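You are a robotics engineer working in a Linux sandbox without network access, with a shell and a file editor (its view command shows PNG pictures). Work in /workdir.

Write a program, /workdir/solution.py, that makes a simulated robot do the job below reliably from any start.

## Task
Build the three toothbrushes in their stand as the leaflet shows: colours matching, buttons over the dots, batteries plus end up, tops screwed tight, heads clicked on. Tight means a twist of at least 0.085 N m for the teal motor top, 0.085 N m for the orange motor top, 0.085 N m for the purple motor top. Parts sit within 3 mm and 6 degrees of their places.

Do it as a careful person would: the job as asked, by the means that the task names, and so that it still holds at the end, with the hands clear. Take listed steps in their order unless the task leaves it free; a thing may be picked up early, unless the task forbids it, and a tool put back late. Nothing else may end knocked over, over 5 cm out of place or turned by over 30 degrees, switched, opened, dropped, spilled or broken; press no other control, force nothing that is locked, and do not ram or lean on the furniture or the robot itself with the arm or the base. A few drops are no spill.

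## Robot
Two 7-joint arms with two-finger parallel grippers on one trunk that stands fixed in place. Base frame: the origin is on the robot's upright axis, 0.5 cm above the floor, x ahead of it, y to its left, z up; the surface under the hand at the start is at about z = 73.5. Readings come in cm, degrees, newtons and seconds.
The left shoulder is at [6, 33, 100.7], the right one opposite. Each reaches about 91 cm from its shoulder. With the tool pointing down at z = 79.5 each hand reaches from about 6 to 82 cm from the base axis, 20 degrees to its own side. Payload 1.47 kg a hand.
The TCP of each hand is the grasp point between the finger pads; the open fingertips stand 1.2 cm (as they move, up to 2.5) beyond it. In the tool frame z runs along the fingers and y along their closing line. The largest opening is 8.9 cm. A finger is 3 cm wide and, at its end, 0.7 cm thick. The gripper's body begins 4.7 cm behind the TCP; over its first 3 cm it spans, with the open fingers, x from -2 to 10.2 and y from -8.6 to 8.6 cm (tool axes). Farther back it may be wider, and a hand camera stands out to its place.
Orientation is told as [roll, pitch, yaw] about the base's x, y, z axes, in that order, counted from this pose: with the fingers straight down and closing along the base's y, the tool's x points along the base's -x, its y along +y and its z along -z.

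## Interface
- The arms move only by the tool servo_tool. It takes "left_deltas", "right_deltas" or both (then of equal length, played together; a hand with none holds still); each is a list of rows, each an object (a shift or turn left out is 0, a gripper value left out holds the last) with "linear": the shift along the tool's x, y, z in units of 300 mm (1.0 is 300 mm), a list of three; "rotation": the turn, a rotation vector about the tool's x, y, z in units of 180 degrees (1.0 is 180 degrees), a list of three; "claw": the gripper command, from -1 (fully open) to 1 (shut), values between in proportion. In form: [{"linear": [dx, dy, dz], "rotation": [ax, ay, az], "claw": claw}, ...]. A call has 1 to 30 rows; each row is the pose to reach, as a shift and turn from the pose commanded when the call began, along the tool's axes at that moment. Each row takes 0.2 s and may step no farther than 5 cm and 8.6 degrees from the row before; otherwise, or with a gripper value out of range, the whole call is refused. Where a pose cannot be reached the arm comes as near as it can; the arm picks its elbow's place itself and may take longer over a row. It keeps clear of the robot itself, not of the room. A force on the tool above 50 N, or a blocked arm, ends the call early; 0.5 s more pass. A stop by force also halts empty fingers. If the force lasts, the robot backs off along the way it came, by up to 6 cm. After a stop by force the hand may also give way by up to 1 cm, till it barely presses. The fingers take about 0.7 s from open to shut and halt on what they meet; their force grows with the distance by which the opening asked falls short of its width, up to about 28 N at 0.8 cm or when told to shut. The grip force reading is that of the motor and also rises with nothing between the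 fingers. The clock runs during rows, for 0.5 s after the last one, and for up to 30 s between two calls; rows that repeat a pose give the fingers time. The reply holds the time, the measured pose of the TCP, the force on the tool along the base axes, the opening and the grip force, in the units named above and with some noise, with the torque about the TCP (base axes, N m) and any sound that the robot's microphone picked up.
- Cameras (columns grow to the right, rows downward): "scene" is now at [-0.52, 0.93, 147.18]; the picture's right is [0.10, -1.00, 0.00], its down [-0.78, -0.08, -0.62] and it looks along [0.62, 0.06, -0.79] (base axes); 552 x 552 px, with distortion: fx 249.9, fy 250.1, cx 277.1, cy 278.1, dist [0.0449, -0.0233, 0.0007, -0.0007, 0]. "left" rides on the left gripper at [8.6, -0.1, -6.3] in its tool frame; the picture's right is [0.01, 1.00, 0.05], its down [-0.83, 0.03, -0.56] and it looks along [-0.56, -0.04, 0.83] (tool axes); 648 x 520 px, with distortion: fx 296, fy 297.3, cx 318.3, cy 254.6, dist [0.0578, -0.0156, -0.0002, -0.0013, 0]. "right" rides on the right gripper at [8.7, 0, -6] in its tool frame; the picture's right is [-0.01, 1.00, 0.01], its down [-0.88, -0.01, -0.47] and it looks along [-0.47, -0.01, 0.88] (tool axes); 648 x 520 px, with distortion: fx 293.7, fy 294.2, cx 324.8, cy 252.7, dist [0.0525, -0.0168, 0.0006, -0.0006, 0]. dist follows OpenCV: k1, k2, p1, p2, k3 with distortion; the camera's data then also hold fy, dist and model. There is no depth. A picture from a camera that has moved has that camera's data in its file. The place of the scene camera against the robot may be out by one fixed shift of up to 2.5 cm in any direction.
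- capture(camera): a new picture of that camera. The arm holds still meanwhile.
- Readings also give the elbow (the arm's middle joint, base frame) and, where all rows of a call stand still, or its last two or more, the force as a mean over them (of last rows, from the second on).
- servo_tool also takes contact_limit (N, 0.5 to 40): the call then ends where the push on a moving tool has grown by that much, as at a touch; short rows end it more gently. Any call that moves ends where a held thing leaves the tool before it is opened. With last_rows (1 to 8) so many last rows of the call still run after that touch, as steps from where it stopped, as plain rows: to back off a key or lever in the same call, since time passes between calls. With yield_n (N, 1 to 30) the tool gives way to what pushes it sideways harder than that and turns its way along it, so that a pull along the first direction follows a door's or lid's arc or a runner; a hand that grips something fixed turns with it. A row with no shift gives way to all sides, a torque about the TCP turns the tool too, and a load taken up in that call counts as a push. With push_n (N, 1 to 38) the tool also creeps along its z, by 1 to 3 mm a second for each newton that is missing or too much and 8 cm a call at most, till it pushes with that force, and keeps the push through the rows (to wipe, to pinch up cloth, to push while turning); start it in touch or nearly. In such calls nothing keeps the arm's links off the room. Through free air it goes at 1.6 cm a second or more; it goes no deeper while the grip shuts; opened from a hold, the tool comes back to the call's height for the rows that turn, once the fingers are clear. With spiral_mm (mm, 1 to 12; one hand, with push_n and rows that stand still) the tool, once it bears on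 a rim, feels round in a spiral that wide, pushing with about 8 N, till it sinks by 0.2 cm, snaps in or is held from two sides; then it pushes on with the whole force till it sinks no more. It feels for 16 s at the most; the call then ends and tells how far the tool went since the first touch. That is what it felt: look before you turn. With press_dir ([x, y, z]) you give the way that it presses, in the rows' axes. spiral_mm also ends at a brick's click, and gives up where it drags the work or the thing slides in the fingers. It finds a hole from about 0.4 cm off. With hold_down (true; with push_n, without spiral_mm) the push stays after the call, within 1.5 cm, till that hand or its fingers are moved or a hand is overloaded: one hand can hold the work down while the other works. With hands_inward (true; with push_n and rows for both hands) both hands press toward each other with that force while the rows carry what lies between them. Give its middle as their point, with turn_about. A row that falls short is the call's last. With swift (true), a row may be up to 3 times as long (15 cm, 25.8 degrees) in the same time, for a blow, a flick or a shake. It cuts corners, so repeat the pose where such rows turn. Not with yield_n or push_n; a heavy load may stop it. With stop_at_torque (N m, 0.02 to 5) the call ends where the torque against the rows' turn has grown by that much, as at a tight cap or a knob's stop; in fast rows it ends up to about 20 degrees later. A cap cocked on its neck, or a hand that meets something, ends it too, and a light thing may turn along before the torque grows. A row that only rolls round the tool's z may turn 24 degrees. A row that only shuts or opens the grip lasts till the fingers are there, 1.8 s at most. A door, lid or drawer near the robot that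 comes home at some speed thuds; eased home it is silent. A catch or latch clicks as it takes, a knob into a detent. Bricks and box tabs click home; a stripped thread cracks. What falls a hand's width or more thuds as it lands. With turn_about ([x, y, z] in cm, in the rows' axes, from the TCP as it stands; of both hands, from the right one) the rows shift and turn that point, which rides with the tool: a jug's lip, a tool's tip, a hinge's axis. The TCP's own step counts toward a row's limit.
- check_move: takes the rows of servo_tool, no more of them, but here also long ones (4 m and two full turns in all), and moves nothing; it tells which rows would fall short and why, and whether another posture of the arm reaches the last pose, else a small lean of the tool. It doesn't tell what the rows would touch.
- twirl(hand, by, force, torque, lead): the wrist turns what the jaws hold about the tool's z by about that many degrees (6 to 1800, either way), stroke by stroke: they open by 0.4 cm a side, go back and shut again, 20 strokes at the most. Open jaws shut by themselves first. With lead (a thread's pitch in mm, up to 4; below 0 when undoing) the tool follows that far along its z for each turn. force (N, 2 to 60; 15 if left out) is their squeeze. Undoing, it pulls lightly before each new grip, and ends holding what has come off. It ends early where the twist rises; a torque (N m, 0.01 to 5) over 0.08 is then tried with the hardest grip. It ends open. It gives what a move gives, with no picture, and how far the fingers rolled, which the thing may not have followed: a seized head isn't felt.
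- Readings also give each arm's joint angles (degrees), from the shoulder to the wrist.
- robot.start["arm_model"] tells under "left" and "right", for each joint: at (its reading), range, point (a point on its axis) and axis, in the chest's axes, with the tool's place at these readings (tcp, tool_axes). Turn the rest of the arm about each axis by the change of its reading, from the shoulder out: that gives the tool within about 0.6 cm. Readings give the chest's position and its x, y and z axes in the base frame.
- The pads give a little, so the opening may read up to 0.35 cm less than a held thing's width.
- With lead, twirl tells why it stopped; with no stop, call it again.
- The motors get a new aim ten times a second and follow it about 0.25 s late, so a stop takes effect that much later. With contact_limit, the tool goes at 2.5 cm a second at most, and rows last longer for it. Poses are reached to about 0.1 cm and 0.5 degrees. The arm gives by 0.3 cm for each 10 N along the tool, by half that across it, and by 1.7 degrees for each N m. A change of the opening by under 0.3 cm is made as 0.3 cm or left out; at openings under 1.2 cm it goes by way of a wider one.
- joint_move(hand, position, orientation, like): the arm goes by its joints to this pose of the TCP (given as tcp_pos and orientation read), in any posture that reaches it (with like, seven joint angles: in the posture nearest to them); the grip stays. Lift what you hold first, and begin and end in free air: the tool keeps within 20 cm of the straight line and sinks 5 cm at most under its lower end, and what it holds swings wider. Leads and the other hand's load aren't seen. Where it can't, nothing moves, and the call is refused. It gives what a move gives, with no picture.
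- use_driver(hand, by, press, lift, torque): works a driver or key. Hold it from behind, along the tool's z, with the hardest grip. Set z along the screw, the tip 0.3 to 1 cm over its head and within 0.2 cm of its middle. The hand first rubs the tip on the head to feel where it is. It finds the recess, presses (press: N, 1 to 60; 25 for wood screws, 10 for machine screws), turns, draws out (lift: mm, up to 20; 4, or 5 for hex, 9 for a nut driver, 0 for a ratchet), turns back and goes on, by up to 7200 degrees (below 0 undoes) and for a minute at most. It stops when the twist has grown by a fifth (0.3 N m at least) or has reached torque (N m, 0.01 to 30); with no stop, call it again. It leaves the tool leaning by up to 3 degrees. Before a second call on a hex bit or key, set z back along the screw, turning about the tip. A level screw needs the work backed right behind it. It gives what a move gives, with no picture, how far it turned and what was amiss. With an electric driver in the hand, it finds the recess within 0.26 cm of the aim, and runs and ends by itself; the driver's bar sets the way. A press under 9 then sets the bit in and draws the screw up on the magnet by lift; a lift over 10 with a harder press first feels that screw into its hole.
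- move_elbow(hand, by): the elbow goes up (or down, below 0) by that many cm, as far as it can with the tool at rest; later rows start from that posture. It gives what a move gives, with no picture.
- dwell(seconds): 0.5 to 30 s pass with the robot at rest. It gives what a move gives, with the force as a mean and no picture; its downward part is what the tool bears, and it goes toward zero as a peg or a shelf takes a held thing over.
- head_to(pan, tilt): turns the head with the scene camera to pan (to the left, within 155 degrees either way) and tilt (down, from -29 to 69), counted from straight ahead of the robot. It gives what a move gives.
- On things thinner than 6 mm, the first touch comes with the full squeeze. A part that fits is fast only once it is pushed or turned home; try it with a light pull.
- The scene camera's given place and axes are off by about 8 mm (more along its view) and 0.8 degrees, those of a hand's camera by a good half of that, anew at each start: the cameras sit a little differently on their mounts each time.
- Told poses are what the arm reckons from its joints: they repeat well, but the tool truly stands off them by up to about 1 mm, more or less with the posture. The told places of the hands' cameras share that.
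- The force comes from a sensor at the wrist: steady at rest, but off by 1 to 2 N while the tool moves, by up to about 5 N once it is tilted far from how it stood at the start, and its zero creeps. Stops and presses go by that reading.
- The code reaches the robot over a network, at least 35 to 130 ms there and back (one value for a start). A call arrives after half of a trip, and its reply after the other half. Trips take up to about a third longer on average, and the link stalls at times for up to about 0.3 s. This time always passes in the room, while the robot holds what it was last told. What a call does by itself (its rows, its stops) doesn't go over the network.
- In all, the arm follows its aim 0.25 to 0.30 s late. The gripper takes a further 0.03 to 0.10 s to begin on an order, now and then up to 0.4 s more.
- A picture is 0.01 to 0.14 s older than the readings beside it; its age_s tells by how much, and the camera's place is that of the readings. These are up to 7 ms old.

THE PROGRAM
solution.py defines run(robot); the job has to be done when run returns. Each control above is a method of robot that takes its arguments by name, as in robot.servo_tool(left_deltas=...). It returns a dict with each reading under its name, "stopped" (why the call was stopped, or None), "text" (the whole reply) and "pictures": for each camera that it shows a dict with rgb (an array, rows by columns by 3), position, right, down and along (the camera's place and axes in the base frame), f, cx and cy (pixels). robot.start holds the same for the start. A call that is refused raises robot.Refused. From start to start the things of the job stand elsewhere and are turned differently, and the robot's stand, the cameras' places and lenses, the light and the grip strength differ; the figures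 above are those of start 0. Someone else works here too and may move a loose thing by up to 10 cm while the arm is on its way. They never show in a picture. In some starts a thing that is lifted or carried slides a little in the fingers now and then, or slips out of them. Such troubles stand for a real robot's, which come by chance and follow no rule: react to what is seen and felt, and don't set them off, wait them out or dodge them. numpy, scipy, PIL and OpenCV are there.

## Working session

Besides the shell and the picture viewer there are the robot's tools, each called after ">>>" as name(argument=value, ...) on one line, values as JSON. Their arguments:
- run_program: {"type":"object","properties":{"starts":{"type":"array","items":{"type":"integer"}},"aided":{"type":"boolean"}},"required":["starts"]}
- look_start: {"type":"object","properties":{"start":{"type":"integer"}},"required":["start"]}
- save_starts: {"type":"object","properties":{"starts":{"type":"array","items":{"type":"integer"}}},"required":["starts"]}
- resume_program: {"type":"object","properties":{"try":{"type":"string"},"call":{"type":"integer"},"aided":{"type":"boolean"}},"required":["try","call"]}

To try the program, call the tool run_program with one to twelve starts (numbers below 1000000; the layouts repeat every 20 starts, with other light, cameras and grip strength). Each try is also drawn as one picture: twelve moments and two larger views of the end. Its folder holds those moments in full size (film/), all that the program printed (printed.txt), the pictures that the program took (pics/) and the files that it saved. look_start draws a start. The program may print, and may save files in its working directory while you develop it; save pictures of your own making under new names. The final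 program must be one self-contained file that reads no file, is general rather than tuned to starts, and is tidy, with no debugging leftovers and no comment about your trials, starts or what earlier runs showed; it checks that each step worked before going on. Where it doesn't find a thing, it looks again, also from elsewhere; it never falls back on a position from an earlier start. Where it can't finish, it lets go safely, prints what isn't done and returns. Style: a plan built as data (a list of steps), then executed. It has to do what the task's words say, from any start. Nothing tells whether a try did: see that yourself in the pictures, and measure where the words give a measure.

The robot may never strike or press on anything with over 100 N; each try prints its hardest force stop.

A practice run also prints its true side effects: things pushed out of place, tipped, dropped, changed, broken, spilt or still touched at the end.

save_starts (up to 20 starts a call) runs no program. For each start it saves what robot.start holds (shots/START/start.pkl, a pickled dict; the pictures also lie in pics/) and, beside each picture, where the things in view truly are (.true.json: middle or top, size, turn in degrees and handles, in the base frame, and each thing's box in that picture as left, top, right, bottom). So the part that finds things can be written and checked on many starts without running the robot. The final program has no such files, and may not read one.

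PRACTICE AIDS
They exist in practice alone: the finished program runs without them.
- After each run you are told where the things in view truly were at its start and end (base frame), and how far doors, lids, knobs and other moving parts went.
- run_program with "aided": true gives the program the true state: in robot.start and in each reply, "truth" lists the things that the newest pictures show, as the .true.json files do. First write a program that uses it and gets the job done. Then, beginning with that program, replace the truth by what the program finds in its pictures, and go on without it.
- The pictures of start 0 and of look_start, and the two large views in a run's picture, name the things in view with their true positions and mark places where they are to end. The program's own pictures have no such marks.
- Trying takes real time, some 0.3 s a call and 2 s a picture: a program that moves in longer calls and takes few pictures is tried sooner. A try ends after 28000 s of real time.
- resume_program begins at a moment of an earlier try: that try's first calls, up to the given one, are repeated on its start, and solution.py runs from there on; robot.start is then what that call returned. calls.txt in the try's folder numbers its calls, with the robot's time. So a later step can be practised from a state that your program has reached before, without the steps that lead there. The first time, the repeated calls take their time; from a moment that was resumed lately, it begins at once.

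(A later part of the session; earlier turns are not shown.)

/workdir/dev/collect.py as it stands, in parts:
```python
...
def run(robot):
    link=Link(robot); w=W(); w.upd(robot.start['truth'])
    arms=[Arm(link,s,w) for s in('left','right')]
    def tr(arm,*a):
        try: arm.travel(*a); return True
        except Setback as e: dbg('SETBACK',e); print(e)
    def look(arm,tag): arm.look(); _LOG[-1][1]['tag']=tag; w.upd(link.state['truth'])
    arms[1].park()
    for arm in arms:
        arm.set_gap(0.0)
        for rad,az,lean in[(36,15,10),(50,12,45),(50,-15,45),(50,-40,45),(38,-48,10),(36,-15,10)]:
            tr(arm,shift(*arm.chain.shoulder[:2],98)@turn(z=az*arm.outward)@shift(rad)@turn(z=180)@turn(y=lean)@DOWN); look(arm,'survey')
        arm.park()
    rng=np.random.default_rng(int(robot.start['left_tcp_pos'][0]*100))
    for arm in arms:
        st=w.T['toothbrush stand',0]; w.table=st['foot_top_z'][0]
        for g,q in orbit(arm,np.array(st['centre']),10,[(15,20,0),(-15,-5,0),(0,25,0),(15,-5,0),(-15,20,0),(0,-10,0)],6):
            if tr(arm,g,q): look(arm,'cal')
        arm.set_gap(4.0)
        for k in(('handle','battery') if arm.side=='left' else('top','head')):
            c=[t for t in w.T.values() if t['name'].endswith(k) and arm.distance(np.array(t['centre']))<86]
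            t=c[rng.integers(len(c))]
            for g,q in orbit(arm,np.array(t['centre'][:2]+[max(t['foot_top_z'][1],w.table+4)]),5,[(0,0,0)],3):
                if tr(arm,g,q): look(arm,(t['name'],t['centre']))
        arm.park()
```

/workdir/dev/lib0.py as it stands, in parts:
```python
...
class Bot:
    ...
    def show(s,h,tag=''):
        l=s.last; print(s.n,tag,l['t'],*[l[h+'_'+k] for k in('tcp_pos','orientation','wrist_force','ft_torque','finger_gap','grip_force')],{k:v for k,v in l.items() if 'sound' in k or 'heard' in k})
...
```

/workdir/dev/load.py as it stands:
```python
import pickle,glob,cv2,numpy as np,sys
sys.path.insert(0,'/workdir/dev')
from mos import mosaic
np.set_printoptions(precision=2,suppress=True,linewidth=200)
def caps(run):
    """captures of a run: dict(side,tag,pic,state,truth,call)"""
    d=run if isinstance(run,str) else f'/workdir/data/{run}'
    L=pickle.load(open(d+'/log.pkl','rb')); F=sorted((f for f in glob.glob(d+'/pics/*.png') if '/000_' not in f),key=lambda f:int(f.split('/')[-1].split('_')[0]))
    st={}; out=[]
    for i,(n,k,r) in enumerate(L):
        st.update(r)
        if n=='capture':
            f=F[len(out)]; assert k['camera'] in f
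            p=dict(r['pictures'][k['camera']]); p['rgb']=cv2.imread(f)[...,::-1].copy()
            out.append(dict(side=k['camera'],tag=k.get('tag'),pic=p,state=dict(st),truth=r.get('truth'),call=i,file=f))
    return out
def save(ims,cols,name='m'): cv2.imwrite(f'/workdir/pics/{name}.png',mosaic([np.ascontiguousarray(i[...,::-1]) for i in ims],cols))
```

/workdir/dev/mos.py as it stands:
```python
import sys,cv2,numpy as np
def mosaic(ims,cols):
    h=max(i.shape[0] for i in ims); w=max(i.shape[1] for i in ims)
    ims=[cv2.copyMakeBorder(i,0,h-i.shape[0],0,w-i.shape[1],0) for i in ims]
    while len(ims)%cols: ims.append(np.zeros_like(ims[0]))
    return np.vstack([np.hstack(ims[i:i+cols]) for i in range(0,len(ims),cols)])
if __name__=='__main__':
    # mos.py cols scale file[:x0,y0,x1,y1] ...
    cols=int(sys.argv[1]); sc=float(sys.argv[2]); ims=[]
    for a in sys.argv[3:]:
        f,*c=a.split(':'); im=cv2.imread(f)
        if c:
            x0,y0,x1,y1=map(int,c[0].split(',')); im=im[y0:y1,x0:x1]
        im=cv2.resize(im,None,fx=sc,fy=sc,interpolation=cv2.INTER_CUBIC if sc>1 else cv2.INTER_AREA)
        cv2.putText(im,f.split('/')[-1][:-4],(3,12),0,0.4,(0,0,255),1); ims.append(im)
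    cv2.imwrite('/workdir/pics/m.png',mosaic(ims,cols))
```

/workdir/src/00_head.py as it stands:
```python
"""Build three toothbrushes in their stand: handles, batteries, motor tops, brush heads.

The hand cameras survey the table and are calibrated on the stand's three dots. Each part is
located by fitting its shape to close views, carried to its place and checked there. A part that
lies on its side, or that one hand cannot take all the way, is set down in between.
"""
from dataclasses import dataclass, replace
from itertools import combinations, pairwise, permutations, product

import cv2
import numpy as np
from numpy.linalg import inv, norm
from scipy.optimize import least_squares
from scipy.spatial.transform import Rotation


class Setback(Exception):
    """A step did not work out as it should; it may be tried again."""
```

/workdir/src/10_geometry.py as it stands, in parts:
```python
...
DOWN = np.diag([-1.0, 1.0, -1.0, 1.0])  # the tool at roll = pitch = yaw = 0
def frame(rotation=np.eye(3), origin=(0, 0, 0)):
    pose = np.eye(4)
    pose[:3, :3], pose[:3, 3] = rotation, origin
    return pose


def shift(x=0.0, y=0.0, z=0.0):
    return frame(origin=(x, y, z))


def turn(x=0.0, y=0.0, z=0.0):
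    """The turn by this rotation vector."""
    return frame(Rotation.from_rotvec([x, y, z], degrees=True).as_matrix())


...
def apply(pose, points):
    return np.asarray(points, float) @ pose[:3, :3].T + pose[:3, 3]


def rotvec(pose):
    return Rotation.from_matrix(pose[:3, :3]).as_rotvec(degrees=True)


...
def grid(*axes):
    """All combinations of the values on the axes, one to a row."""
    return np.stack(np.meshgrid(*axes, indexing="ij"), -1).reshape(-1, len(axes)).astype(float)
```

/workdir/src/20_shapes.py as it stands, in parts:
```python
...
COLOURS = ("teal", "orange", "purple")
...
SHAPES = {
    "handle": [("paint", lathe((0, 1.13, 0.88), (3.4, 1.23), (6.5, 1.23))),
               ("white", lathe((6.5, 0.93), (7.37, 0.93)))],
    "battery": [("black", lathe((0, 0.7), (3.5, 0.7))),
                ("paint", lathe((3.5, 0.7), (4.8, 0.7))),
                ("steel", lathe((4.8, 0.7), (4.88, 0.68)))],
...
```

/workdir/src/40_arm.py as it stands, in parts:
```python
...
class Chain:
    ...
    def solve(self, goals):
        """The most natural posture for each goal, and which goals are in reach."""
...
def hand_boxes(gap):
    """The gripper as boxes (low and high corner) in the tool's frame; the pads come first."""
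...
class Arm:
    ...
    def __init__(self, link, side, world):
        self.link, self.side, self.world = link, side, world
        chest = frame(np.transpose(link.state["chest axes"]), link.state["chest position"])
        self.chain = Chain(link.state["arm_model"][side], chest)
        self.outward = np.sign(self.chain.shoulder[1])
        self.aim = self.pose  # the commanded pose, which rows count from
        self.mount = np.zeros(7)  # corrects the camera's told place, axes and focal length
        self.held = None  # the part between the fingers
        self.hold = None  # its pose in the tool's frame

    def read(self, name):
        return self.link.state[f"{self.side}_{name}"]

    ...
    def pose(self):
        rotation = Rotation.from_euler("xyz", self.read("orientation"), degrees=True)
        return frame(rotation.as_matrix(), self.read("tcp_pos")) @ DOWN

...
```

```bash
cd /workdir; cat > src/30_vision.py <<'E'


# -------------------------------------------------------------------- vision

class View:
    """A picture by a hand's camera, freed of the lens's distortion."""

    def __init__(self, picture, arm):
        self.arm, self.tool, self.gap = arm, arm.pose, arm.gap
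        axes = [picture[name] for name in ("right", "down", "along")]
        self.told = frame(np.transpose(axes), picture["position"])
        self.focal = np.array([picture["f"], picture.get("fy", picture["f"])])
        self.centre = np.array([picture["cx"], picture["cy"]])
        lens = np.vstack([np.c_[np.diag(self.focal), self.centre], [0, 0, 1]])
        dist = np.array(picture.get("dist", [0] * 5), float)
        self.rgb = cv2.undistort(np.maximum(np.uint8(picture["rgb"]), 1), lens, dist)

    @property
    def camera(self):
        return self.told @ self.arm.mount

    @property
    def place(self):
        return self.camera[:3, 3]

    def project(self, points):
        camera = self.camera
        local = (points - camera[:3, 3]) @ camera[:3, :3]
        slopes = local[..., :2] / np.maximum(local[..., 2:], 0.5)
        return slopes * self.focal * self.arm.zoom + self.centre

    def on_level(self, pixels, height):
        """The points at this height that the pixels show."""
        slopes = (np.atleast_2d(pixels) - self.centre) / (self.focal * self.arm.zoom)
        rays = np.c_[slopes, np.ones(len(slopes))] @ self.camera[:3, :3].T
        return self.place + rays * (height - self.place[2]) / np.minimum(rays[:, 2:], -0.01)

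    @cached_property
    def signals(self):
        """For each finish a map that is high where the picture shows it."""
        red, green, blue = cv2.split(cv2.GaussianBlur(np.float32(self.rgb), (0, 0), 0.7))
        value = np.maximum(np.maximum(red, green), blue)
        light = np.minimum(value + 40, 200)
        return {"teal": (np.minimum(green, blue) - red) / light,
                "orange": (red - np.maximum(green, blue)) / light,
                "purple": (blue - green - np.maximum(green - red, 0)) / light,
                "green": (green - red - 2 * np.maximum(blue - red, 0)) / light,
                "white": (blue - (red + green) / 2) / light + value / 1000,
                "black": -np.log(value + 15) / 4}

    @cached_property
    def open_area(self):
        """A mask of the pixels that show the room, not the gripper."""
        mask = np.uint8(self.rgb.any(2))
        for low, high in hand_boxes(self.gap)[:-3]:
            corners = self.project(apply(self.tool, grid(*zip(low, high))))
            cv2.fillConvexPoly(mask, cv2.convexHull(np.int32(corners)), 0)
        return cv2.erode(mask, np.ones((7, 7)), borderValue=0)

    def shows(self, points):
        return sample(self.open_area, self.project(np.atleast_2d(points))) > 0

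    def blobs(self, colour, level):
        """The outlines of the patches that have more of a colour than this level."""
        mask = np.uint8(self.signals[colour] > level)
        outlines, _ = cv2.findContours(mask, cv2.RETR_LIST, cv2.CHAIN_APPROX_NONE)
        return [line[:, 0] for line in outlines if cv2.contourArea(line, oriented=True) < -12]


def sample(image, pixels):
    pixels = np.float32(pixels)
    values = cv2.remap(image, pixels.reshape(len(pixels), -1, 2), None, cv2.INTER_LINEAR)
    return values.reshape(pixels.shape[:-1] + image.shape[2:])


def patch(points):
    """The middle and the area of a level outline."""
    moments = cv2.moments(np.float32(points[:, :2]))
    area = moments["m00"] + 1e-9
    return np.array([moments["m10"] / area, moments["m01"] / area, points[0, 2]]), area


def visible_edges(view, pieces):
    """Points along the edges that a thing shows, with normals and the signal that falls there."""
    pieces = sorted(pieces, key=lambda piece: norm(piece[1].mean(0) - view.place))
    sides, points, normals, owners = [], [], [], []
    for index, (_, corners) in enumerate(pieces):
        pixels = view.project(corners)
        ring = cv2.convexHull(np.float32(pixels), returnPoints=False)[:, 0]
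        ring = np.append(ring, ring[0])
        steps = np.diff(pixels[ring], axis=0)
        lengths = norm(steps, axis=1) + 1e-9
        outward = steps[:, ::-1] * [1, -1] / lengths[:, None]
        sides.append((outward, (outward * pixels[ring[:-1]]).sum(1)))
        run = np.append(0, np.cumsum(lengths))
        marks = np.arange(0, run[-1], max(2.5, run[-1] / 200))
        points.append(np.transpose([np.interp(marks, run, axis) for axis in corners[ring].T]))
        normals.append(outward[np.searchsorted(run, marks, "right") - 1])
        owners += [index] * len(marks)
    points, normals = np.vstack(points), np.vstack(normals)
    finishes = np.array([finish for finish, _ in pieces] + ["room"])

    def finish_at(pixels):
        covers = [(pixels @ outward.T < offsets).all(1) for outward, offsets in sides]
        return finishes[np.argmax(covers + [np.ones(len(pixels))], axis=0)]

    pixels = view.project(points)
    own, inner, outer = finishes[owners], finish_at(pixels - 1.5 * normals), finish_at(pixels + 1.5 * normals)
    on_paint = np.isin(outer, PAINTS)
    signal = np.where(on_paint, outer, own)
    keep = (inner == own) & (outer != own) & (own != "any") & (outer != "any") & view.shows(points)
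    return points[keep], (normals * np.where(on_paint, -1, 1)[:, None])[keep], signal[keep]


def find_edges(view, pieces, reach):
    """Match a thing's edges to the picture's, up to so many pixels away.

    Gives the points, their normals, how far the picture's edges lie off, and how clear they are.
    """
    points, normals, signal = visible_edges(view, pieces)
    steps = np.arange(-reach - 1.25, reach + 1.3, 0.25)
    lines = view.project(points)[:, None] + normals[:, None] * steps[:, None]
    profiles = np.zeros(lines.shape[:2])
    for name in set(signal):
        profiles[signal == name] = sample(view.signals[name], lines[signal == name])
    falls, steps = profiles[:, :-10] - profiles[:, 10:], steps[5:-5]
    best = (falls * (1 - 0.3 * (steps / max(reach, 6)) ** 2)).argmax(1)
    clarity = np.clip(falls[np.arange(len(best)), best] / 0.07 - 0.25, 0, 1)
    return points, normals, steps[best], clarity * (abs(steps[best]) < reach), signal


def placed(pieces, pose):
    return [(finish, apply(pose, points)) for finish, points in pieces]


def support(pieces, pose, views, reach=2):
    """The share of a thing's edges that the views bear out, were it at this pose."""
    found = [find_edges(view, placed(pieces, pose), reach) for view in views]
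    clarity, signal = (np.concatenate([edges[k] for edges in found]) for k in (3, 4))
    weights = np.where(signal == "white", 0.4, 1)
    return clarity @ weights / (weights.sum() + 4)


def fit(pieces, pose, views, slack, reaches=(10, 6, 3, 2, 2), axes=np.eye(3)):
    """Move a thing till its edges lie on those in the views.

    The slack tells how far it may be off along and about each of the axes.
    """
    def moved(change):
        base, change = frame(axes, pose[:3, 3]), change * slack
        return base @ shift(*change[:3]) @ turn(*change[3:]) @ inv(base) @ pose

    change = np.zeros(7)  # the last entry is how far paint seems to bleed over its edges
    for reach in reaches:
        now = moved(change[:6])
        nudges = [moved(change[:6] + 0.01 * unit) @ inv(now) for unit in np.eye(6)]
        rows = []
        for view in views:
            points, normals, offsets, clarity, signal = find_edges(view, placed(pieces, now), reach)
            slopes = [100 * ((view.project(apply(nudge, points)) - view.project(points)) * normals).sum(1)
                      for nudge in nudges]
            weights = clarity * np.where(np.isin(signal, PAINTS), 1, 0.3)
            rows.append(np.transpose([*slopes, 0.3 * np.isin(signal, PAINTS), offsets, weights]))
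        rows = np.vstack(rows)
        slopes, wanted = rows[:, :7], rows[:, 7] + rows[:, :6] @ change[:6]
        for spread in np.array([1, 0.6, 0.4, 0.3]) * reach:
            weighted = slopes.T * rows[:, 8] / (1 + ((wanted - slopes @ change) / spread) ** 2) / 3
            change = np.linalg.solve(weighted @ slopes + np.eye(7), weighted @ wanted)
    return moved(change[:6])
E
sed -i 's/^from itertools/from functools import cached_property\nfrom itertools/' src/00_head.py
sed -i 's/^COLOURS = .*/COLOURS = ("teal", "orange", "purple")\nPAINTS = (*COLOURS, "green")/' src/20_shapes.py
cat > dev/env.py <<'E'
from load import *
import glob as _g
for _f in sorted(_g.glob('/workdir/src/[0-8]*.py')): exec(compile(open(_f).read(),_f,'exec'))
class FakeArm:
    def __init__(s,side): s.side=side; s.mount=np.eye(4); s.zoom=1.; s.table=None
def views(run):
    arms={h:FakeArm(h) for h in('left','right')}; V=[]
    for c in caps(run):
        a=arms[c['side']]; st=c['state']
        a.pose=frame(Rotation.from_euler('xyz',st[a.side+'_orientation'],degrees=True).as_matrix(),st[a.side+'_tcp_pos'])@DOWN; a.gap=st[a.side+'_finger_gap']
        v=View(c['pic'],a); v.tag=c['tag']; v.truth=c['truth']; v.call=c['call']; V.append(v)
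    return arms,V
def things(V):
    T={}
    for v in V:
        for t in v.truth or []: T[t['name'],tuple(t['centre']) if t['name']=='toothbrush battery' else 0]=t
    return list(T.values())
def thing(V,name): return [t for t in things(V) if t['name']==name][-1]
def tpose(t): return shift(*t['centre'][:2],t['foot_top_z'][0])@turn(z=t['yaw'])
E
cat > /tmp/a.py <<'E'
import sys; sys.path.insert(0,'/workdir/dev')
from env import *
# dot statistics: for each cal view find blob nearest to truth projection, half-max centroid
def dot_near(v,colour,P,scale):
    best=None
    for level in(.12,.2,.28):
        for b in v.blobs(colour,level):
            w=v.on_level(b,P[2]); m,area=patch(w); r=norm(w-m,axis=1)
            if norm(m-P)<2.5 and .45<r.mean()<1.1 and (best is None or r.std()/r.mean()<best[0]): best=(r.std()/r.mean(),b)
    if best is None: return None
    b=best[1]; x,y,w,h=cv2.boundingRect(b)
    if min(x,y)<4 or x+w>644 or y+h>516: return None
    S=v.signals[colour][y-3:y+h+3,x-3:x+w+3]; c=b.mean(0)
    hi=np.median(sample(v.signals[colour],c+(b-c)*.5)); lo=np.median(sample(v.signals[colour],c+(b-c)*1.4))
    A=np.clip(((S-lo)/(hi-lo)-.25)*2,0,1); mo=cv2.moments(A); uv=np.array([mo['m10'],mo['m01']])/mo['m00']+[x-3,y-3]
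    return uv,best[0],hi,lo
OUT={}
for s in range(20):
    arms,V=views(s)
    for side,a in arms.items():
        C=[v for v in V if v.arm is a and v.tag=='cal']; t=thing(C,'toothbrush stand'); sc=t['size'][0]/23
        D=apply(tpose(t),sc*np.array([[i*7.5,-2.4,1.55] for i in(-1,0,1)]))
        O=[(v,i,dot_near(v,COLOURS[i],D[i],sc)) for v in C for i in range(3)]
        rr=sorted(round(o[2][1]*100) for o in O if o[2]); O=[o for o in O if o[2] and o[2][1]<.045]
        OUT[s,side]=(t,[(v.told,v.tool,v.focal,v.centre,i,o[0]) for v,i,o in O])
        print(s,side[0],len(O),rr,np.array([[np.median([o[2][k] for o in O if o[1]==i]) for k in(2,3)] for i in range(3)]).ravel())
pickle.dump(OUT,open('/tmp/dots.pkl','wb'))
E
python3 /tmp/a.py 2>&1 | grep -v -i warn
```

```text
0 l 14 [2, 2, 2, 2, 2, 2, 3, 3, 3, 3, 3, 3, 4, 4, 29, 29] [ 0.49  0.08  0.29 -0.11  0.39 -0.04]
0 r 18 [2, 2, 2, 2, 2, 2, 2, 3, 3, 3, 3, 3, 3, 3, 3, 3, 4, 4] [ 0.46  0.03  0.36 -0.04  0.37 -0.05]
1 l 15 [2, 2, 2, 2, 2, 2, 3, 3, 3, 3, 3, 3, 3, 4, 4, 5] [ 0.41 -0.2   0.47  0.09  0.26 -0.09]
1 r 14 [2, 3, 3, 3, 3, 3, 3, 3, 3, 3, 3, 3, 3, 3, 26, 26, 30] [ 0.39 -0.12  0.33  0.02  0.24 -0.07]
2 l 16 [2, 2, 2, 2, 2, 3, 3, 3, 3, 3, 3, 3, 3, 3, 3, 4, 10] [ 0.39 -0.06  0.44 -0.04  0.31 -0.12]
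2 r 14 [2, 2, 2, 2, 2, 2, 2, 2, 3, 3, 3, 3, 3, 4, 6, 6, 6] [ 0.3  -0.14  0.47  0.09  0.27 -0.04]
3 l 15 [2, 2, 2, 2, 2, 2, 2, 2, 3, 3, 3, 3, 3, 3, 4, 26] [ 0.39  0.02  0.38 -0.05  0.38 -0.1 ]
3 r 13 [2, 2, 2, 2, 2, 2, 2, 2, 3, 3, 3, 3, 4, 27] [ 0.27 -0.17  0.53  0.07  0.32 -0.14]
4 l 16 [1, 2, 2, 2, 2, 2, 2, 2, 2, 2, 2, 2, 2, 2, 4, 4, 6] [ 0.49 -0.04  0.45  0.    0.41  0.04]
4 r 13 [1, 2, 2, 2, 2, 2, 2, 2, 2, 2, 2, 2, 4, 11, 32] [ 0.41 -0.04  0.4   0.02  0.36  0.01]
5 l 14 [2, 2, 2, 2, 2, 2, 2, 2, 2, 2, 2, 3, 3, 4, 12, 21, 30] [ 0.32 -0.03  0.31 -0.03  0.33 -0.08]
5 r 11 [2, 2, 2, 3, 3, 3, 3, 3, 3, 3, 4, 7, 7, 9, 19, 28] [ 0.41  0.09  0.26 -0.08  0.36 -0.09]
6 l 17 [2, 2, 2, 2, 2, 2, 2, 2, 2, 3, 3, 3, 3, 3, 3, 4, 4] [ 0.5   0.05  0.38 -0.06  0.4  -0.07]
6 r 13 [2, 2, 2, 2, 2, 2, 2, 2, 2, 2, 2, 3, 4, 23] [ 0.5  -0.01  0.44  0.    0.4   0.01]
7 l 11 [2, 2, 2, 2, 2, 3, 3, 3, 3, 4, 4, 5, 5, 7, 10] [ 0.38 -0.02  0.34  0.02  0.34 -0.02]
7 r 13 [2, 2, 2, 2, 2, 2, 2, 2, 2, 2, 2, 2, 4, 8, 11] [ 0.35 -0.05  0.35  0.03  0.32 -0.05]
8 l 13 [2, 2, 2, 3, 3, 3, 3, 3, 3, 3, 3, 3, 3, 15] [ 0.36 -0.13  0.41  0.07  0.32 -0.06]
8 r 14 [2, 2, 2, 2, 2, 2, 3, 3, 3, 3, 3, 3, 3, 4, 5, 24] [ 0.37 -0.06  0.34 -0.01  0.31 -0.09]
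9 l 12 [1, 2, 2, 2, 2, 2, 2, 2, 2, 2, 2, 2, 5, 17, 22] [ 0.48 -0.06  0.44  0.04  0.34 -0.03]
9 r 17 [2, 2, 2, 2, 2, 2, 2, 2, 2, 2, 2, 2, 2, 2, 2, 2, 3, 5] [ 0.47 -0.07  0.44  0.02  0.39  0.04]
10 l 17 [2, 2, 2, 2, 2, 2, 2, 2, 2, 2, 2, 2, 2, 3, 3, 3, 3, 20] [ 0.35 -0.09  0.41  0.02  0.32 -0.08]
10 r 12 [2, 2, 2, 2, 2, 2, 2, 2, 3, 3, 3, 3, 5, 17, 21] [ 0.32 -0.09  0.4   0.03  0.32 -0.07]
11 l 15 [2, 2, 2, 2, 2, 2, 2, 2, 2, 3, 3, 3, 3, 3, 4, 10, 27] [ 0.28 -0.05  0.38  0.03  0.38  0.03]
11 r 13 [2, 2, 2, 2, 2, 2, 2, 2, 3, 3, 3, 4, 4, 15] [ 0.32 -0.05  0.39  0.05  0.35  0.01]
12 l 12 [2, 2, 2, 2, 2, 2, 2, 2, 2, 2, 3, 3, 5, 5, 32] [ 0.38 -0.13  0.48  0.04  0.33 -0.08]
12 r 18 [2, 2, 2, 2, 2, 2, 2, 2, 2, 2, 2, 3, 3, 3, 3, 3, 4, 4] [ 0.4  -0.08  0.48  0.07  0.35 -0.  ]
13 l 17 [2, 2, 2, 2, 2, 2, 3, 3, 3, 3, 3, 3, 3, 3, 4, 4, 4] [ 0.43  0.02  0.35 -0.02  0.34 -0.01]
13 r 16 [2, 2, 2, 2, 2, 2, 2, 2, 2, 2, 2, 2, 3, 3, 3, 4, 21, 32] [ 0.42 -0.02  0.43  0.02  0.36  0.  ]
14 l 17 [2, 2, 2, 3, 3, 3, 3, 3, 3, 3, 3, 3, 3, 4, 4, 4, 4, 6] [ 0.4  -0.03  0.39  0.05  0.34  0.02]
14 r 15 [2, 2, 3, 3, 3, 3, 3, 3, 3, 3, 3, 3, 3, 4, 4, 6, 9] [ 0.32 -0.1   0.34  0.03  0.25 -0.05]
15 l 14 [2, 2, 2, 2, 2, 2, 2, 2, 3, 3, 3, 3, 3, 4, 5, 20] [ 0.31 -0.08  0.42  0.04  0.4   0.05]
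15 r 12 [2, 2, 3, 3, 3, 3, 3, 3, 3, 4, 4, 4, 7, 19] [ 0.35 -0.01  0.33 -0.02  0.35 -0.05]
16 l 13 [2, 2, 2, 3, 3, 3, 3, 3, 3, 3, 3, 3, 3, 16] [ 0.45  0.04  0.31 -0.03  0.36 -0.04]
16 r 14 [2, 2, 2, 2, 2, 2, 2, 2, 3, 3, 3, 3, 3, 4, 6, 24] [ 0.42 -0.07  0.4   0.05  0.36 -0.03]
17 l 16 [2, 3, 3, 3, 3, 3, 3, 3, 3, 3, 3, 3, 3, 4, 4, 4] [ 0.4   0.    0.32 -0.    0.3   0.01]
17 r 16 [2, 2, 2, 2, 2, 3, 3, 3, 3, 3, 3, 3, 4, 4, 4, 4, 5, 10] [ 0.45 -0.05  0.32 -0.01  0.27 -0.06]
18 l 13 [2, 2, 2, 2, 2, 2, 2, 2, 2, 2, 2, 3, 3, 11, 28] [ 0.49 -0.13  0.49  0.11  0.34 -0.02]
18 r 14 [2, 2, 2, 2, 2, 2, 2, 2, 2, 2, 2, 3, 3, 3, 5, 6] [ 0.47 -0.04  0.42  0.    0.35 -0.03]
19 l 14 [2, 2, 2, 2, 2, 2, 2, 2, 2, 2, 3, 3, 3, 4, 24] [ 0.37 -0.02  0.35  0.02  0.3  -0.01]
19 r 12 [2, 2, 2, 2, 2, 2, 2, 2, 3, 3, 4, 4, 6, 9, 16, 16, 18] [ 0.4  -0.04  0.37  0.03  0.33 -0.02]
```

```bash
cd /workdir; cat > /tmp/b.py <<'E'
import sys; sys.path.insert(0,'/workdir/dev')
from env import *
OUT=pickle.load(open('/tmp/dots.pkl','rb')); CAL={}; R={}
for mode in('free','freezoom','z','zzoom','zzoomc'):
  A=[]
  for (s,side),(t,O) in OUT.items():
    sc=t['size'][0]/23
    def f(x):
        M=shift(*x[:3])@turn(*x[3:6]); P=tpose(t)@shift(*x[7:10])@turn(z=x[10]); D=apply(P,(sc+x[11]/100)*np.array([[i*7.5,-2.4,1.55] for i in(-1,0,1)]))
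        r=[]
        for told,tool,fo,c,i,uv in O:
            q=apply(inv(told@M),D[i]); r+=list(q[:2]/q[2]*fo*(1+x[6]/100)+c+x[12:14]-uv)
        return np.r_[r,.3*x[:6]/.5,.3*x[6]/(1 if 'zoom' in mode else .001),.3*x[9]/(.03 if mode[0]=='z' else 10),.3*x[12:14]/(3 if mode[-1]=='c' else .001)]
    r=least_squares(f,np.zeros(14),loss='soft_l1',f_scale=.7)
    rms=np.sqrt((r.fun[:-10]**2).mean()); A.append(np.r_[rms,r.x]); 
    if mode=='zzoom': CAL[s,side]=r.x; print(s,side[0],A[-1][:13])
  A=np.array(A); print(mode,'mean',A.mean(0),'\n  std',A.std(0),'\n  L-R',(A[::2]-A[1::2]).std(0)[8:])
pickle.dump(CAL,open('/tmp/cal.pkl','wb'))
E
python3 /tmp/b.py 2>&1 | grep -v -i warn
```

```text
free mean [ 0.17 -0.01 -0.04 -0.09  0.04  0.01 -0.01 -0.    0.   -0.01  0.05 -0.01 -0.16 -0.   -0.  ] 
  std [0.06 0.24 0.25 0.16 0.25 0.23 0.28 0.   0.06 0.06 0.08 0.41 3.16 0.   0.  ] 
  L-R [0.08 0.05 0.11 0.33 4.19 0.   0.  ]
freezoom mean [ 0.16 -0.01 -0.04 -0.09  0.04  0.01 -0.   -0.04  0.01 -0.01  0.05 -0.02 -0.14 -0.   -0.  ] 
  std [0.06 0.24 0.25 0.16 0.25 0.22 0.27 0.3  0.06 0.06 0.08 0.41 3.17 0.   0.  ] 
  L-R [0.08 0.05 0.11 0.32 4.2  0.   0.  ]
z mean [ 0.17 -0.01 -0.05 -0.45  0.02  0.02 -0.   -0.   -0.   -0.01  0.01 -0.01  1.69 -0.   -0.  ] 
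  std [0.06 0.24 0.26 0.62 0.24 0.23 0.29 0.   0.08 0.06 0.02 0.41 2.33 0.   0.  ] 
  L-R [0.11 0.06 0.02 0.33 2.72 0.   0.  ]
0 l [ 0.22 -0.35 -0.27 -0.33  0.01 -0.04  0.06 -0.63 -0.   -0.04  0.01 -0.3   1.86]
0 r [ 0.23 -0.3  -0.14 -1.45  0.28 -0.11  0.12 -0.02 -0.07 -0.06  0.04 -0.23  1.6 ]
1 l [ 0.15  0.44 -0.39 -1.06 -0.02 -0.1   0.2   0.24 -0.07 -0.12  0.04 -0.12 -1.21]
1 r [ 0.11  0.09 -0.31 -0.17 -0.28  0.02 -0.01 -0.34 -0.01 -0.04  0.01 -0.12  0.79]
2 l [ 0.14  0.13 -0.03 -0.99  0.21  0.24  0.09 -0.14 -0.    0.01  0.03 -0.42  1.86]
2 r [ 0.19 -0.4   0.03 -0.22  0.08  0.09 -0.45 -0.33 -0.06 -0.07  0.01  0.06  1.11]
3 l [ 0.1   0.27  0.12 -0.47  0.25  0.1   0.01  0.15 -0.04 -0.01  0.02 -0.33 -1.77]
3 r [ 0.2   0.16  0.18 -0.93  0.34 -0.31  0.02 -0.26  0.04  0.02  0.02 -0.34  0.45]
4 l [ 0.2   0.11  0.09  0.39 -0.26  0.04  0.59 -0.51  0.1  -0.07 -0.02 -0.   -2.27]
4 r [ 0.15  0.26 -0.17  0.15 -0.25  0.35  0.19  0.39 -0.04 -0.12 -0.01  0.1   1.32]
5 l [ 0.24  0.22  0.59  0.23  0.08 -0.1   0.13  0.06 -0.05  0.1  -0.01 -0.21  1.37]
5 r [ 0.11  0.32 -0.27 -0.7   0.08  0.01  0.01 -0.21  0.02  0.09  0.03  0.03  1.44]
6 l [ 0.22 -0.19  0.11 -0.93  0.07 -0.02  0.01 -0.06  0.05 -0.    0.03 -0.06  2.56]
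6 r [ 0.14 -0.14  0.04 -0.78  0.07 -0.25  0.18  0.13 -0.04 -0.05  0.02 -0.41  0.98]
7 l [ 0.17  0.29 -0.03 -0.62  0.41 -0.33 -0.16 -0.25 -0.32  0.15  0.02 -0.6   3.64]
7 r [ 0.15 -0.15 -0.36 -0.77 -0.09  0.06 -0.15 -0.05  0.03 -0.02  0.02 -0.28  5.22]
8 l [ 0.17 -0.19 -0.6  -1.11  0.15  0.02  0.13  0.4   0.13 -0.01  0.03  0.25  2.36]
8 r [ 0.13 -0.43 -0.15 -0.89  0.07 -0.29  0.15 -0.1   0.07  0.03  0.03  0.13  2.5 ]
9 l [ 0.1  -0.29  0.17 -0.17 -0.25  0.39  0.08 -0.05  0.06  0.02  0.01  0.28  3.6 ]
9 r [ 0.12 -0.22  0.12  0.13  0.19 -0.24 -0.12  0.39  0.07  0.08 -0.    0.2   3.13]
10 l [ 0.19  0.56  0.13  0.41  0.29 -0.1   0.09 -0.15  0.04  0.05 -0.02 -0.32  1.22]
10 r [ 0.23 -0.01 -0.    0.21 -0.27 -0.11 -0.02 -0.25  0.02  0.04 -0.01 -0.65  1.15]
11 l [ 0.1   0.02 -0.4   0.08  0.14  0.2   0.11 -0.19  0.04 -0.02 -0.01 -0.26  1.29]
11 r [ 0.13 -0.02 -0.62  0.27 -0.68 -0.31 -0.41  0.05 -0.05 -0.01 -0.01 -0.55 -0.5 ]
12 l [ 0.12  0.11  0.15 -0.34 -0.05 -0.2  -0.14  0.12  0.   -0.03  0.01  0.07  2.23]
12 r [ 0.12 -0.36 -0.28  0.47 -0.    0.45 -0.33  0.13  0.03  0.   -0.02  0.77 -1.8 ]
13 l [ 0.41 -0.2  -0.11 -2.28 -0.09  0.56 -0.6  -0.42 -0.07  0.01  0.02  0.98  5.86]
13 r [ 0.13 -0.14  0.47 -0.65 -0.18 -0.02 -0.35  0.2  -0.03 -0.01  0.02  0.39  7.27]
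14 l [ 0.15  0.13  0.02 -0.92 -0.03  0.25 -0.11  0.04 -0.01  0.05  0.03  0.2  -3.03]
14 r [ 0.25  0.26  0.17 -0.81  0.03  0.24 -0.75  0.66 -0.14 -0.11  0.03  0.45  2.59]
15 l [ 0.12 -0.4   0.25 -0.88 -0.39  0.37  0.06 -0.24  0.    0.02  0.03  0.14  0.07]
15 r [ 0.16  0.23 -0.   -0.16  0.57 -0.05 -0.13  0.07  0.04  0.03  0.01  0.18  3.56]
16 l [ 0.22 -0.11 -0.23 -1.12 -0.09 -0.03 -0.06 -0.04  0.03  0.07  0.03  0.56  1.64]
16 r [ 0.13 -0.05 -0.15  0.54  0.21  0.07 -0.16  0.15 -0.12  0.1  -0.02  0.66 -1.11]
17 l [ 0.14  0.04 -0.3   0.   -0.13 -0.11  0.59 -0.42  0.1  -0.04 -0.    0.68 -0.22]
17 r [ 0.15  0.06 -0.25 -1.31  0.11  0.31  0.32 -0.68 -0.04 -0.06  0.04  0.18  5.87]
18 l [ 0.09 -0.18 -0.03  0.39  0.09 -0.08  0.51 -0.24  0.09 -0.04 -0.01 -0.7   3.15]
18 r [ 0.11 -0.1   0.09 -0.88 -0.22 -0.12  0.01 -0.17  0.04 -0.01  0.03 -0.6  -0.05]
19 l [ 0.26  0.04  0.13 -0.3  -0.17 -0.05  0.39  0.42  0.02 -0.08  0.01 -0.44  4.13]
19 r [ 0.14 -0.04  0.34 -0.01  0.39 -0.25 -0.23 -0.17  0.07 -0.08  0.   -0.06  5.44]
zzoom mean [ 0.16 -0.01 -0.05 -0.45  0.02  0.01 -0.   -0.06 -0.   -0.01  0.01 -0.02  1.73 -0.   -0.  ] 
  std [0.06 0.24 0.26 0.62 0.24 0.22 0.28 0.29 0.08 0.06 0.02 0.41 2.31 0.   0.  ] 
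  L-R [0.11 0.06 0.02 0.32 2.66 0.   0.  ]
zzoomc mean [ 0.16 -0.04 -0.06 -0.42  0.05 -0.03 -0.02 -0.13 -0.   -0.01  0.01  0.01  1.7  -0.56 -0.28] 
  std [0.06 0.24 0.26 0.61 0.22 0.21 0.28 0.24 0.08 0.06 0.02 0.4  2.32 0.7  0.8 ] 
  L-R [0.12 0.06 0.02 0.31 2.63 1.05 1.39]
```

```bash
cd /workdir; sed -i "s/O=\[(v,i,dot_near(v,COLOURS\[i\],D\[i\],sc)) for v in C for i in range(3)\]/O=[(v,i,dot_near(v,COLOURS[i],D[i],sc)) for v in V if v.arm is a and (v.tag!='survey' or s!=7) and (v.tag in('cal','survey') or s==7) for i in range(3)]/; s/o\[2\]\[1\]<.045/o[2][1]<.06/" /tmp/a.py; python3 /tmp/a.py >/dev/null 2>&1; python3 /tmp/b.py 2>&1 | grep -v -i warn
```

```text
free mean [ 0.18 -0.01 -0.08 -0.14 -0.03  0.    0.07  0.    0.   -0.01  0.05 -0.09 -0.06 -0.   -0.  ] 
  std [0.06 0.23 0.25 0.63 0.25 0.24 0.29 0.   0.06 0.06 0.05 0.3  0.26 0.   0.  ] 
  L-R [0.08 0.05 0.07 0.13 0.38 0.   0.  ]
freezoom mean [ 0.18 -0.01 -0.08 -0.14 -0.04 -0.    0.07  0.02  0.01 -0.01  0.05 -0.09 -0.09 -0.   -0.  ] 
  std [0.06 0.23 0.25 0.6  0.25 0.24 0.28 0.29 0.06 0.06 0.06 0.31 0.29 0.   0.  ] 
  L-R [0.07 0.05 0.07 0.15 0.43 0.   0.  ]
z mean [ 0.19 -0.01 -0.09 -0.16 -0.05  0.01  0.07  0.   -0.01 -0.    0.03 -0.09  0.09 -0.   -0.  ] 
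  std [0.06 0.23 0.25 0.64 0.24 0.24 0.29 0.   0.09 0.06 0.04 0.3  0.77 0.   0.  ] 
  L-R [0.12 0.07 0.05 0.13 1.09 0.   0.  ]
0 l [ 0.2  -0.29 -0.23 -0.02  0.25 -0.17  0.25 -0.16 -0.   -0.04  0.04 -0.52 -0.15]
0 r [ 0.21 -0.3  -0.17 -1.12  0.2  -0.08  0.24 -0.   -0.07 -0.06  0.06 -0.35 -0.08]
1 l [ 0.18  0.41 -0.33 -1.27  0.13  0.02  0.16 -0.08 -0.07 -0.12  0.03 -0.08  0.08]
1 r [ 0.11  0.09 -0.31 -0.17 -0.28  0.02 -0.01 -0.34 -0.01 -0.04  0.01 -0.12  0.79]
2 l [ 0.15  0.07 -0.06 -0.63  0.19  0.44  0.19  0.03 -0.    0.    0.05 -0.49 -0.09]
2 r [ 0.2  -0.42 -0.   -0.04  0.06  0.08  0.02  0.1  -0.06 -0.07  0.02 -0.38 -0.18]
3 l [ 0.11  0.25  0.11 -0.77  0.21  0.24 -0.03  0.16 -0.04 -0.01 -0.   -0.25 -0.36]
3 r [ 0.21  0.07  0.07 -0.94  0.01 -0.03 -0.19  0.24  0.04  0.03  0.03 -0.08  0.06]
4 l [ 0.24  0.04  0.14 -0.05 -0.27  0.24  0.34 -0.14  0.1  -0.07 -0.05  0.29 -0.05]
4 r [ 0.17  0.28 -0.24  0.35 -0.41  0.29  0.2   0.24 -0.04 -0.12  0.01  0.07  0.17]
5 l [ 0.24  0.22  0.52  0.49  0.04 -0.02 -0.21  0.35 -0.05  0.1   0.    0.14 -0.37]
5 r [ 0.14  0.3  -0.3  -0.4   0.02  0.04 -0.13 -0.14  0.01  0.09  0.04  0.2  -0.15]
6 l [ 0.26 -0.08  0.01 -0.29 -0.04 -0.3   0.11 -0.5   0.05 -0.01  0.09 -0.22 -0.56]
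6 r [ 0.18 -0.11  0.02 -0.66  0.04 -0.31  0.06  0.59 -0.04 -0.05  0.04 -0.34 -0.13]
7 l [ 0.21  0.34 -0.05 -0.98  0.28 -0.49 -0.14  0.37 -0.4   0.19  0.02 -0.65  4.56]
7 r [ 0.25 -0.22 -0.47  0.19 -0.11  0.24 -0.06 -0.    0.02 -0.02  0.08 -0.31 -0.03]
8 l [ 0.19 -0.15 -0.69 -0.71 -0.13 -0.16  0.7   0.59  0.12 -0.01  0.04 -0.35  0.27]
8 r [ 0.14 -0.35 -0.19 -0.43  0.   -0.48  0.6   0.13  0.07  0.03  0.06 -0.34 -0.01]
9 l [ 0.12 -0.28  0.16  0.39 -0.14  0.38  0.21  0.14  0.05  0.02  0.05  0.16  0.24]
9 r [ 0.17 -0.23 -0.02  0.7  -0.06 -0.29 -0.03  0.37  0.07  0.08  0.04  0.09 -0.02]
10 l [ 0.18  0.54  0.14  0.59  0.37 -0.11  0.17  0.29  0.04  0.04 -0.   -0.4  -0.15]
10 r [ 0.19 -0.01  0.07  0.42 -0.01 -0.08 -0.21 -0.02  0.02  0.04  0.01 -0.44 -0.15]
11 l [ 0.1   0.01 -0.42  0.29  0.1   0.21  0.02  0.03  0.04 -0.02  0.01 -0.18 -0.  ]
11 r [ 0.12 -0.03 -0.62  0.18 -0.68 -0.27 -0.65 -0.1  -0.05 -0.01 -0.01 -0.3   0.06]
12 l [ 0.19  0.06  0.05  0.11 -0.4   0.03 -0.5   0.09 -0.   -0.03  0.02  0.45 -0.05]
12 r [ 0.2  -0.36 -0.32  0.17 -0.22  0.38 -0.02  0.01  0.02  0.   -0.03  0.43 -0.04]
13 l [ 0.46 -0.09 -0.19 -1.22 -0.3   0.24  0.21  0.04 -0.06  0.    0.11  0.14 -0.33]
13 r [ 0.16 -0.22  0.31  0.51 -0.31 -0.03  0.01  0.27 -0.03 -0.01  0.13  0.04  0.32]
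14 l [ 0.14  0.15  0.04 -1.3   0.07  0.31  0.15 -0.26 -0.01  0.04  0.01 -0.03 -0.98]
14 r [ 0.27  0.34  0.09 -0.39 -0.24 -0.04 -0.31  0.6  -0.14 -0.1   0.07 -0.05  0.55]
15 l [ 0.16 -0.39  0.31 -0.92 -0.23  0.31  0.31 -0.15  0.    0.02  0.04 -0.09  0.13]
15 r [ 0.19  0.24 -0.07  0.43  0.38 -0.23  0.13  0.43  0.03  0.03  0.05 -0.11  0.16]
16 l [ 0.22 -0.09 -0.26 -0.91 -0.19 -0.01  0.08  0.26  0.02  0.07  0.05  0.43  0.41]
16 r [ 0.21 -0.03 -0.33  0.3  -0.39 -0.   -0.02  0.22 -0.12  0.1  -0.04  0.54 -0.01]
17 l [ 0.12  0.02 -0.27 -0.1  -0.05 -0.05  0.91 -0.28  0.1  -0.04 -0.    0.39  0.15]
17 r [ 0.15  0.08 -0.19 -0.28  0.26  0.39  0.23 -0.07 -0.04 -0.05  0.12  0.26  0.33]
18 l [ 0.11 -0.2  -0.08  0.87 -0.1  -0.02  0.34  0.29  0.09 -0.03  0.01 -0.5   0.02]
18 r [ 0.15 -0.07  0.07 -0.86 -0.29 -0.2  -0.2  -0.24  0.03 -0.01  0.02 -0.39 -0.04]
19 l [ 0.25  0.03  0.13  0.37 -0.2  -0.06 -0.05  0.76  0.02 -0.08  0.06 -0.02  0.17]
19 r [ 0.15  0.    0.12  0.95  0.25 -0.36 -0.07 -0.2   0.08 -0.08  0.05 -0.24  0.06]
zzoom mean [ 0.19 -0.01 -0.09 -0.18 -0.05  0.    0.07  0.1  -0.   -0.    0.03 -0.09  0.11 -0.   -0.  ] 
  std [0.06 0.23 0.25 0.63 0.24 0.24 0.29 0.28 0.09 0.06 0.04 0.3  0.77 0.   0.  ] 
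  L-R [0.12 0.07 0.05 0.14 1.12 0.   0.  ]
zzoomc mean [ 0.17 -0.02 -0.1  -0.16  0.01 -0.05  0.06  0.02 -0.01 -0.01  0.03 -0.08  0.1  -0.48 -0.43] 
  std [0.06 0.23 0.24 0.62 0.23 0.24 0.29 0.26 0.09 0.06 0.04 0.3  0.77 0.66 0.66] 
  L-R [0.13 0.06 0.05 0.12 1.1  1.02 0.89]
```

```bash
cd /workdir; sed -i 's/ \* self.arm.zoom + self.centre/ + self.centre/; s/ \/ (self.focal \* self.arm.zoom)/ \/ self.focal/' src/30_vision.py
cat >> src/30_vision.py <<'E'


def round_marks(views, height, unround):
    """The dot-like patches in the views, taken to lie at this height: (view, colour, middle)."""
    marks = []
    for view, colour, level in product(views, COLOURS, (0.12, 0.2, 0.28)):
        for outline in view.blobs(colour, level):
            rim = view.on_level(outline, height)
            middle, _ = patch(rim)
            radii = norm(rim - middle, axis=1)
            if 0.45 < radii.mean() < 1 and radii.std() < unround * radii.mean():
                marks.append((view, colour, middle))
    return marks
E
cat >> dev/env.py <<'E'
import warnings; warnings.filterwarnings('ignore')
def calibrated(s):
    arms,V=views(s); st=[]
    for side,a in arms.items():
        C=[v for v in V if v.arm is a and not(s==7 and v.tag=='survey')]; t=thing(C,'toothbrush stand'); sc=t['size'][0]/23
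        D0={c:np.array([i*7.5,-2.4,1.6]) for c,i in zip(COLOURS,(-1,0,1))}
        O=[(v,D0[c],v.project(m)) for v,c,m in round_marks(C,t['foot_top_z'][0]+1.6,.05) if norm(m-apply(tpose(t),sc*D0[c]))<2.2]
        def f(x):
            a.mount=shift(*x[:3])@turn(*x[3:6]); P=tpose(t)@shift(*x[6:9])@turn(z=x[9])
            return np.r_[np.concatenate([v.project(apply(P,(sc+x[10]/100)*d))-uv for v,d,uv in O]),x[:6]/[.5,.5,1.4,.5,.5,.5]]
        r=least_squares(f,np.zeros(11),loss='cauchy',f_scale=1); f(r.x); a.cal=r.x; a.rms=np.median(abs(r.fun)); a.table=t['foot_top_z'][0]+r.x[8]; st.append(sc+r.x[10]/100)
    return arms,V,np.mean(st+[sc,sc])
def shape(kind,colour,sc,S=None): return [(colour if f=='paint' else f,sc*p) for f,p in (S or SHAPES)[kind]]
def truepart(t,sc,table):
    kind=t['name'].split()[-1]; colour=t['name'].split()[0] if kind!='battery' else 'green'
    if kind=='top': P=shift(*t['centre'])@turn(z=t['yaw'])@turn(y=t['tilt'])@shift(z=-2.7*sc)
    else: P=shift(*t['centre'][:2],table+(1.2*sc if kind=='head' else 0))@turn(z=t['yaw'])@shift(y=.2*(kind=='head'))
    return kind,colour,P
def overlay(v,pieces,P,size=330,margin=14,found=True):
    W=placed(pieces,P); px=v.project(np.vstack([p for _,p in W])); lo=px.min(0)-margin; hi=px.max(0)+margin; k=size/(hi-lo).max(); o=(lo+hi)/2-size/k/2
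    im=cv2.warpAffine(v.rgb,np.array([[k,0,-o[0]*k],[0,k,-o[1]*k]]),(size,size),flags=cv2.INTER_CUBIC)
    p,n,sig=visible_edges(v,W)
    for q,sg in zip((v.project(p)-o)*k,sig): cv2.circle(im,tuple(np.int32(q*16)),14,(255,255,0) if sg in PAINTS else (255,0,0),-1,cv2.LINE_AA,4)
    return im
def closesets(V):
    G={}
    for v in V:
        if isinstance(v.tag,tuple): G.setdefault((v.tag[0],tuple(v.tag[1])),[]).append(v)
    return [([t for t in things(V) if t['name']==n and tuple(t['centre'])==c][0],vs) for (n,c),vs in G.items()]
E
cat > /tmp/a.py <<'E'
import sys; sys.path.insert(0,'/workdir/dev')
from env import *
ims=[]
for s in map(int,sys.argv[1:]):
    arms,V,sc=calibrated(s)
    for t,vs in closesets(V):
        kind,colour,P=truepart(t,sc,vs[0].arm.table); S=shape(kind,colour,sc)
        Q=fit(S,P,vs,np.array([.5,.5,.05,0,0,10]),reaches=(5,3,2,2))
        print(s,kind,colour,Q[:3,3]-P[:3,3],rotvec(Q@inv(P)),support(S,Q,vs))
        ims+=[overlay(v,S,Q,300) for v in vs]
save(ims,6)
E
python3 /tmp/a.py 19 12
```

```text
19 handle orange [ 0.05 -0.07  0.04] [ 0.    0.   -0.17] 0.8916483066600087Traceback (most recent call last):
  File "/tmp/a.py", line 8, in <module>
    Q=fit(S,P,vs,np.array([.5,.5,.05,0,0,10]),reaches=(5,3,2,2))
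  File "/workdir/src/30_vision.py", line 159, in fit
    points, normals, offsets, clarity, signal = find_edges(view, placed(pieces, now), reach)
                                                ~~~~~~~~~~^^^^^^^^^^^^^^^^^^^^^^^^^^^^^^^^^^
  File "/workdir/src/30_vision.py", line 125, in find_edges
    profiles[signal == name] = sample(view.signals[name], lines[signal == name])
                                      ~~~~~~~~~~~~^^^^^^
KeyError: np.str_('steel')
```

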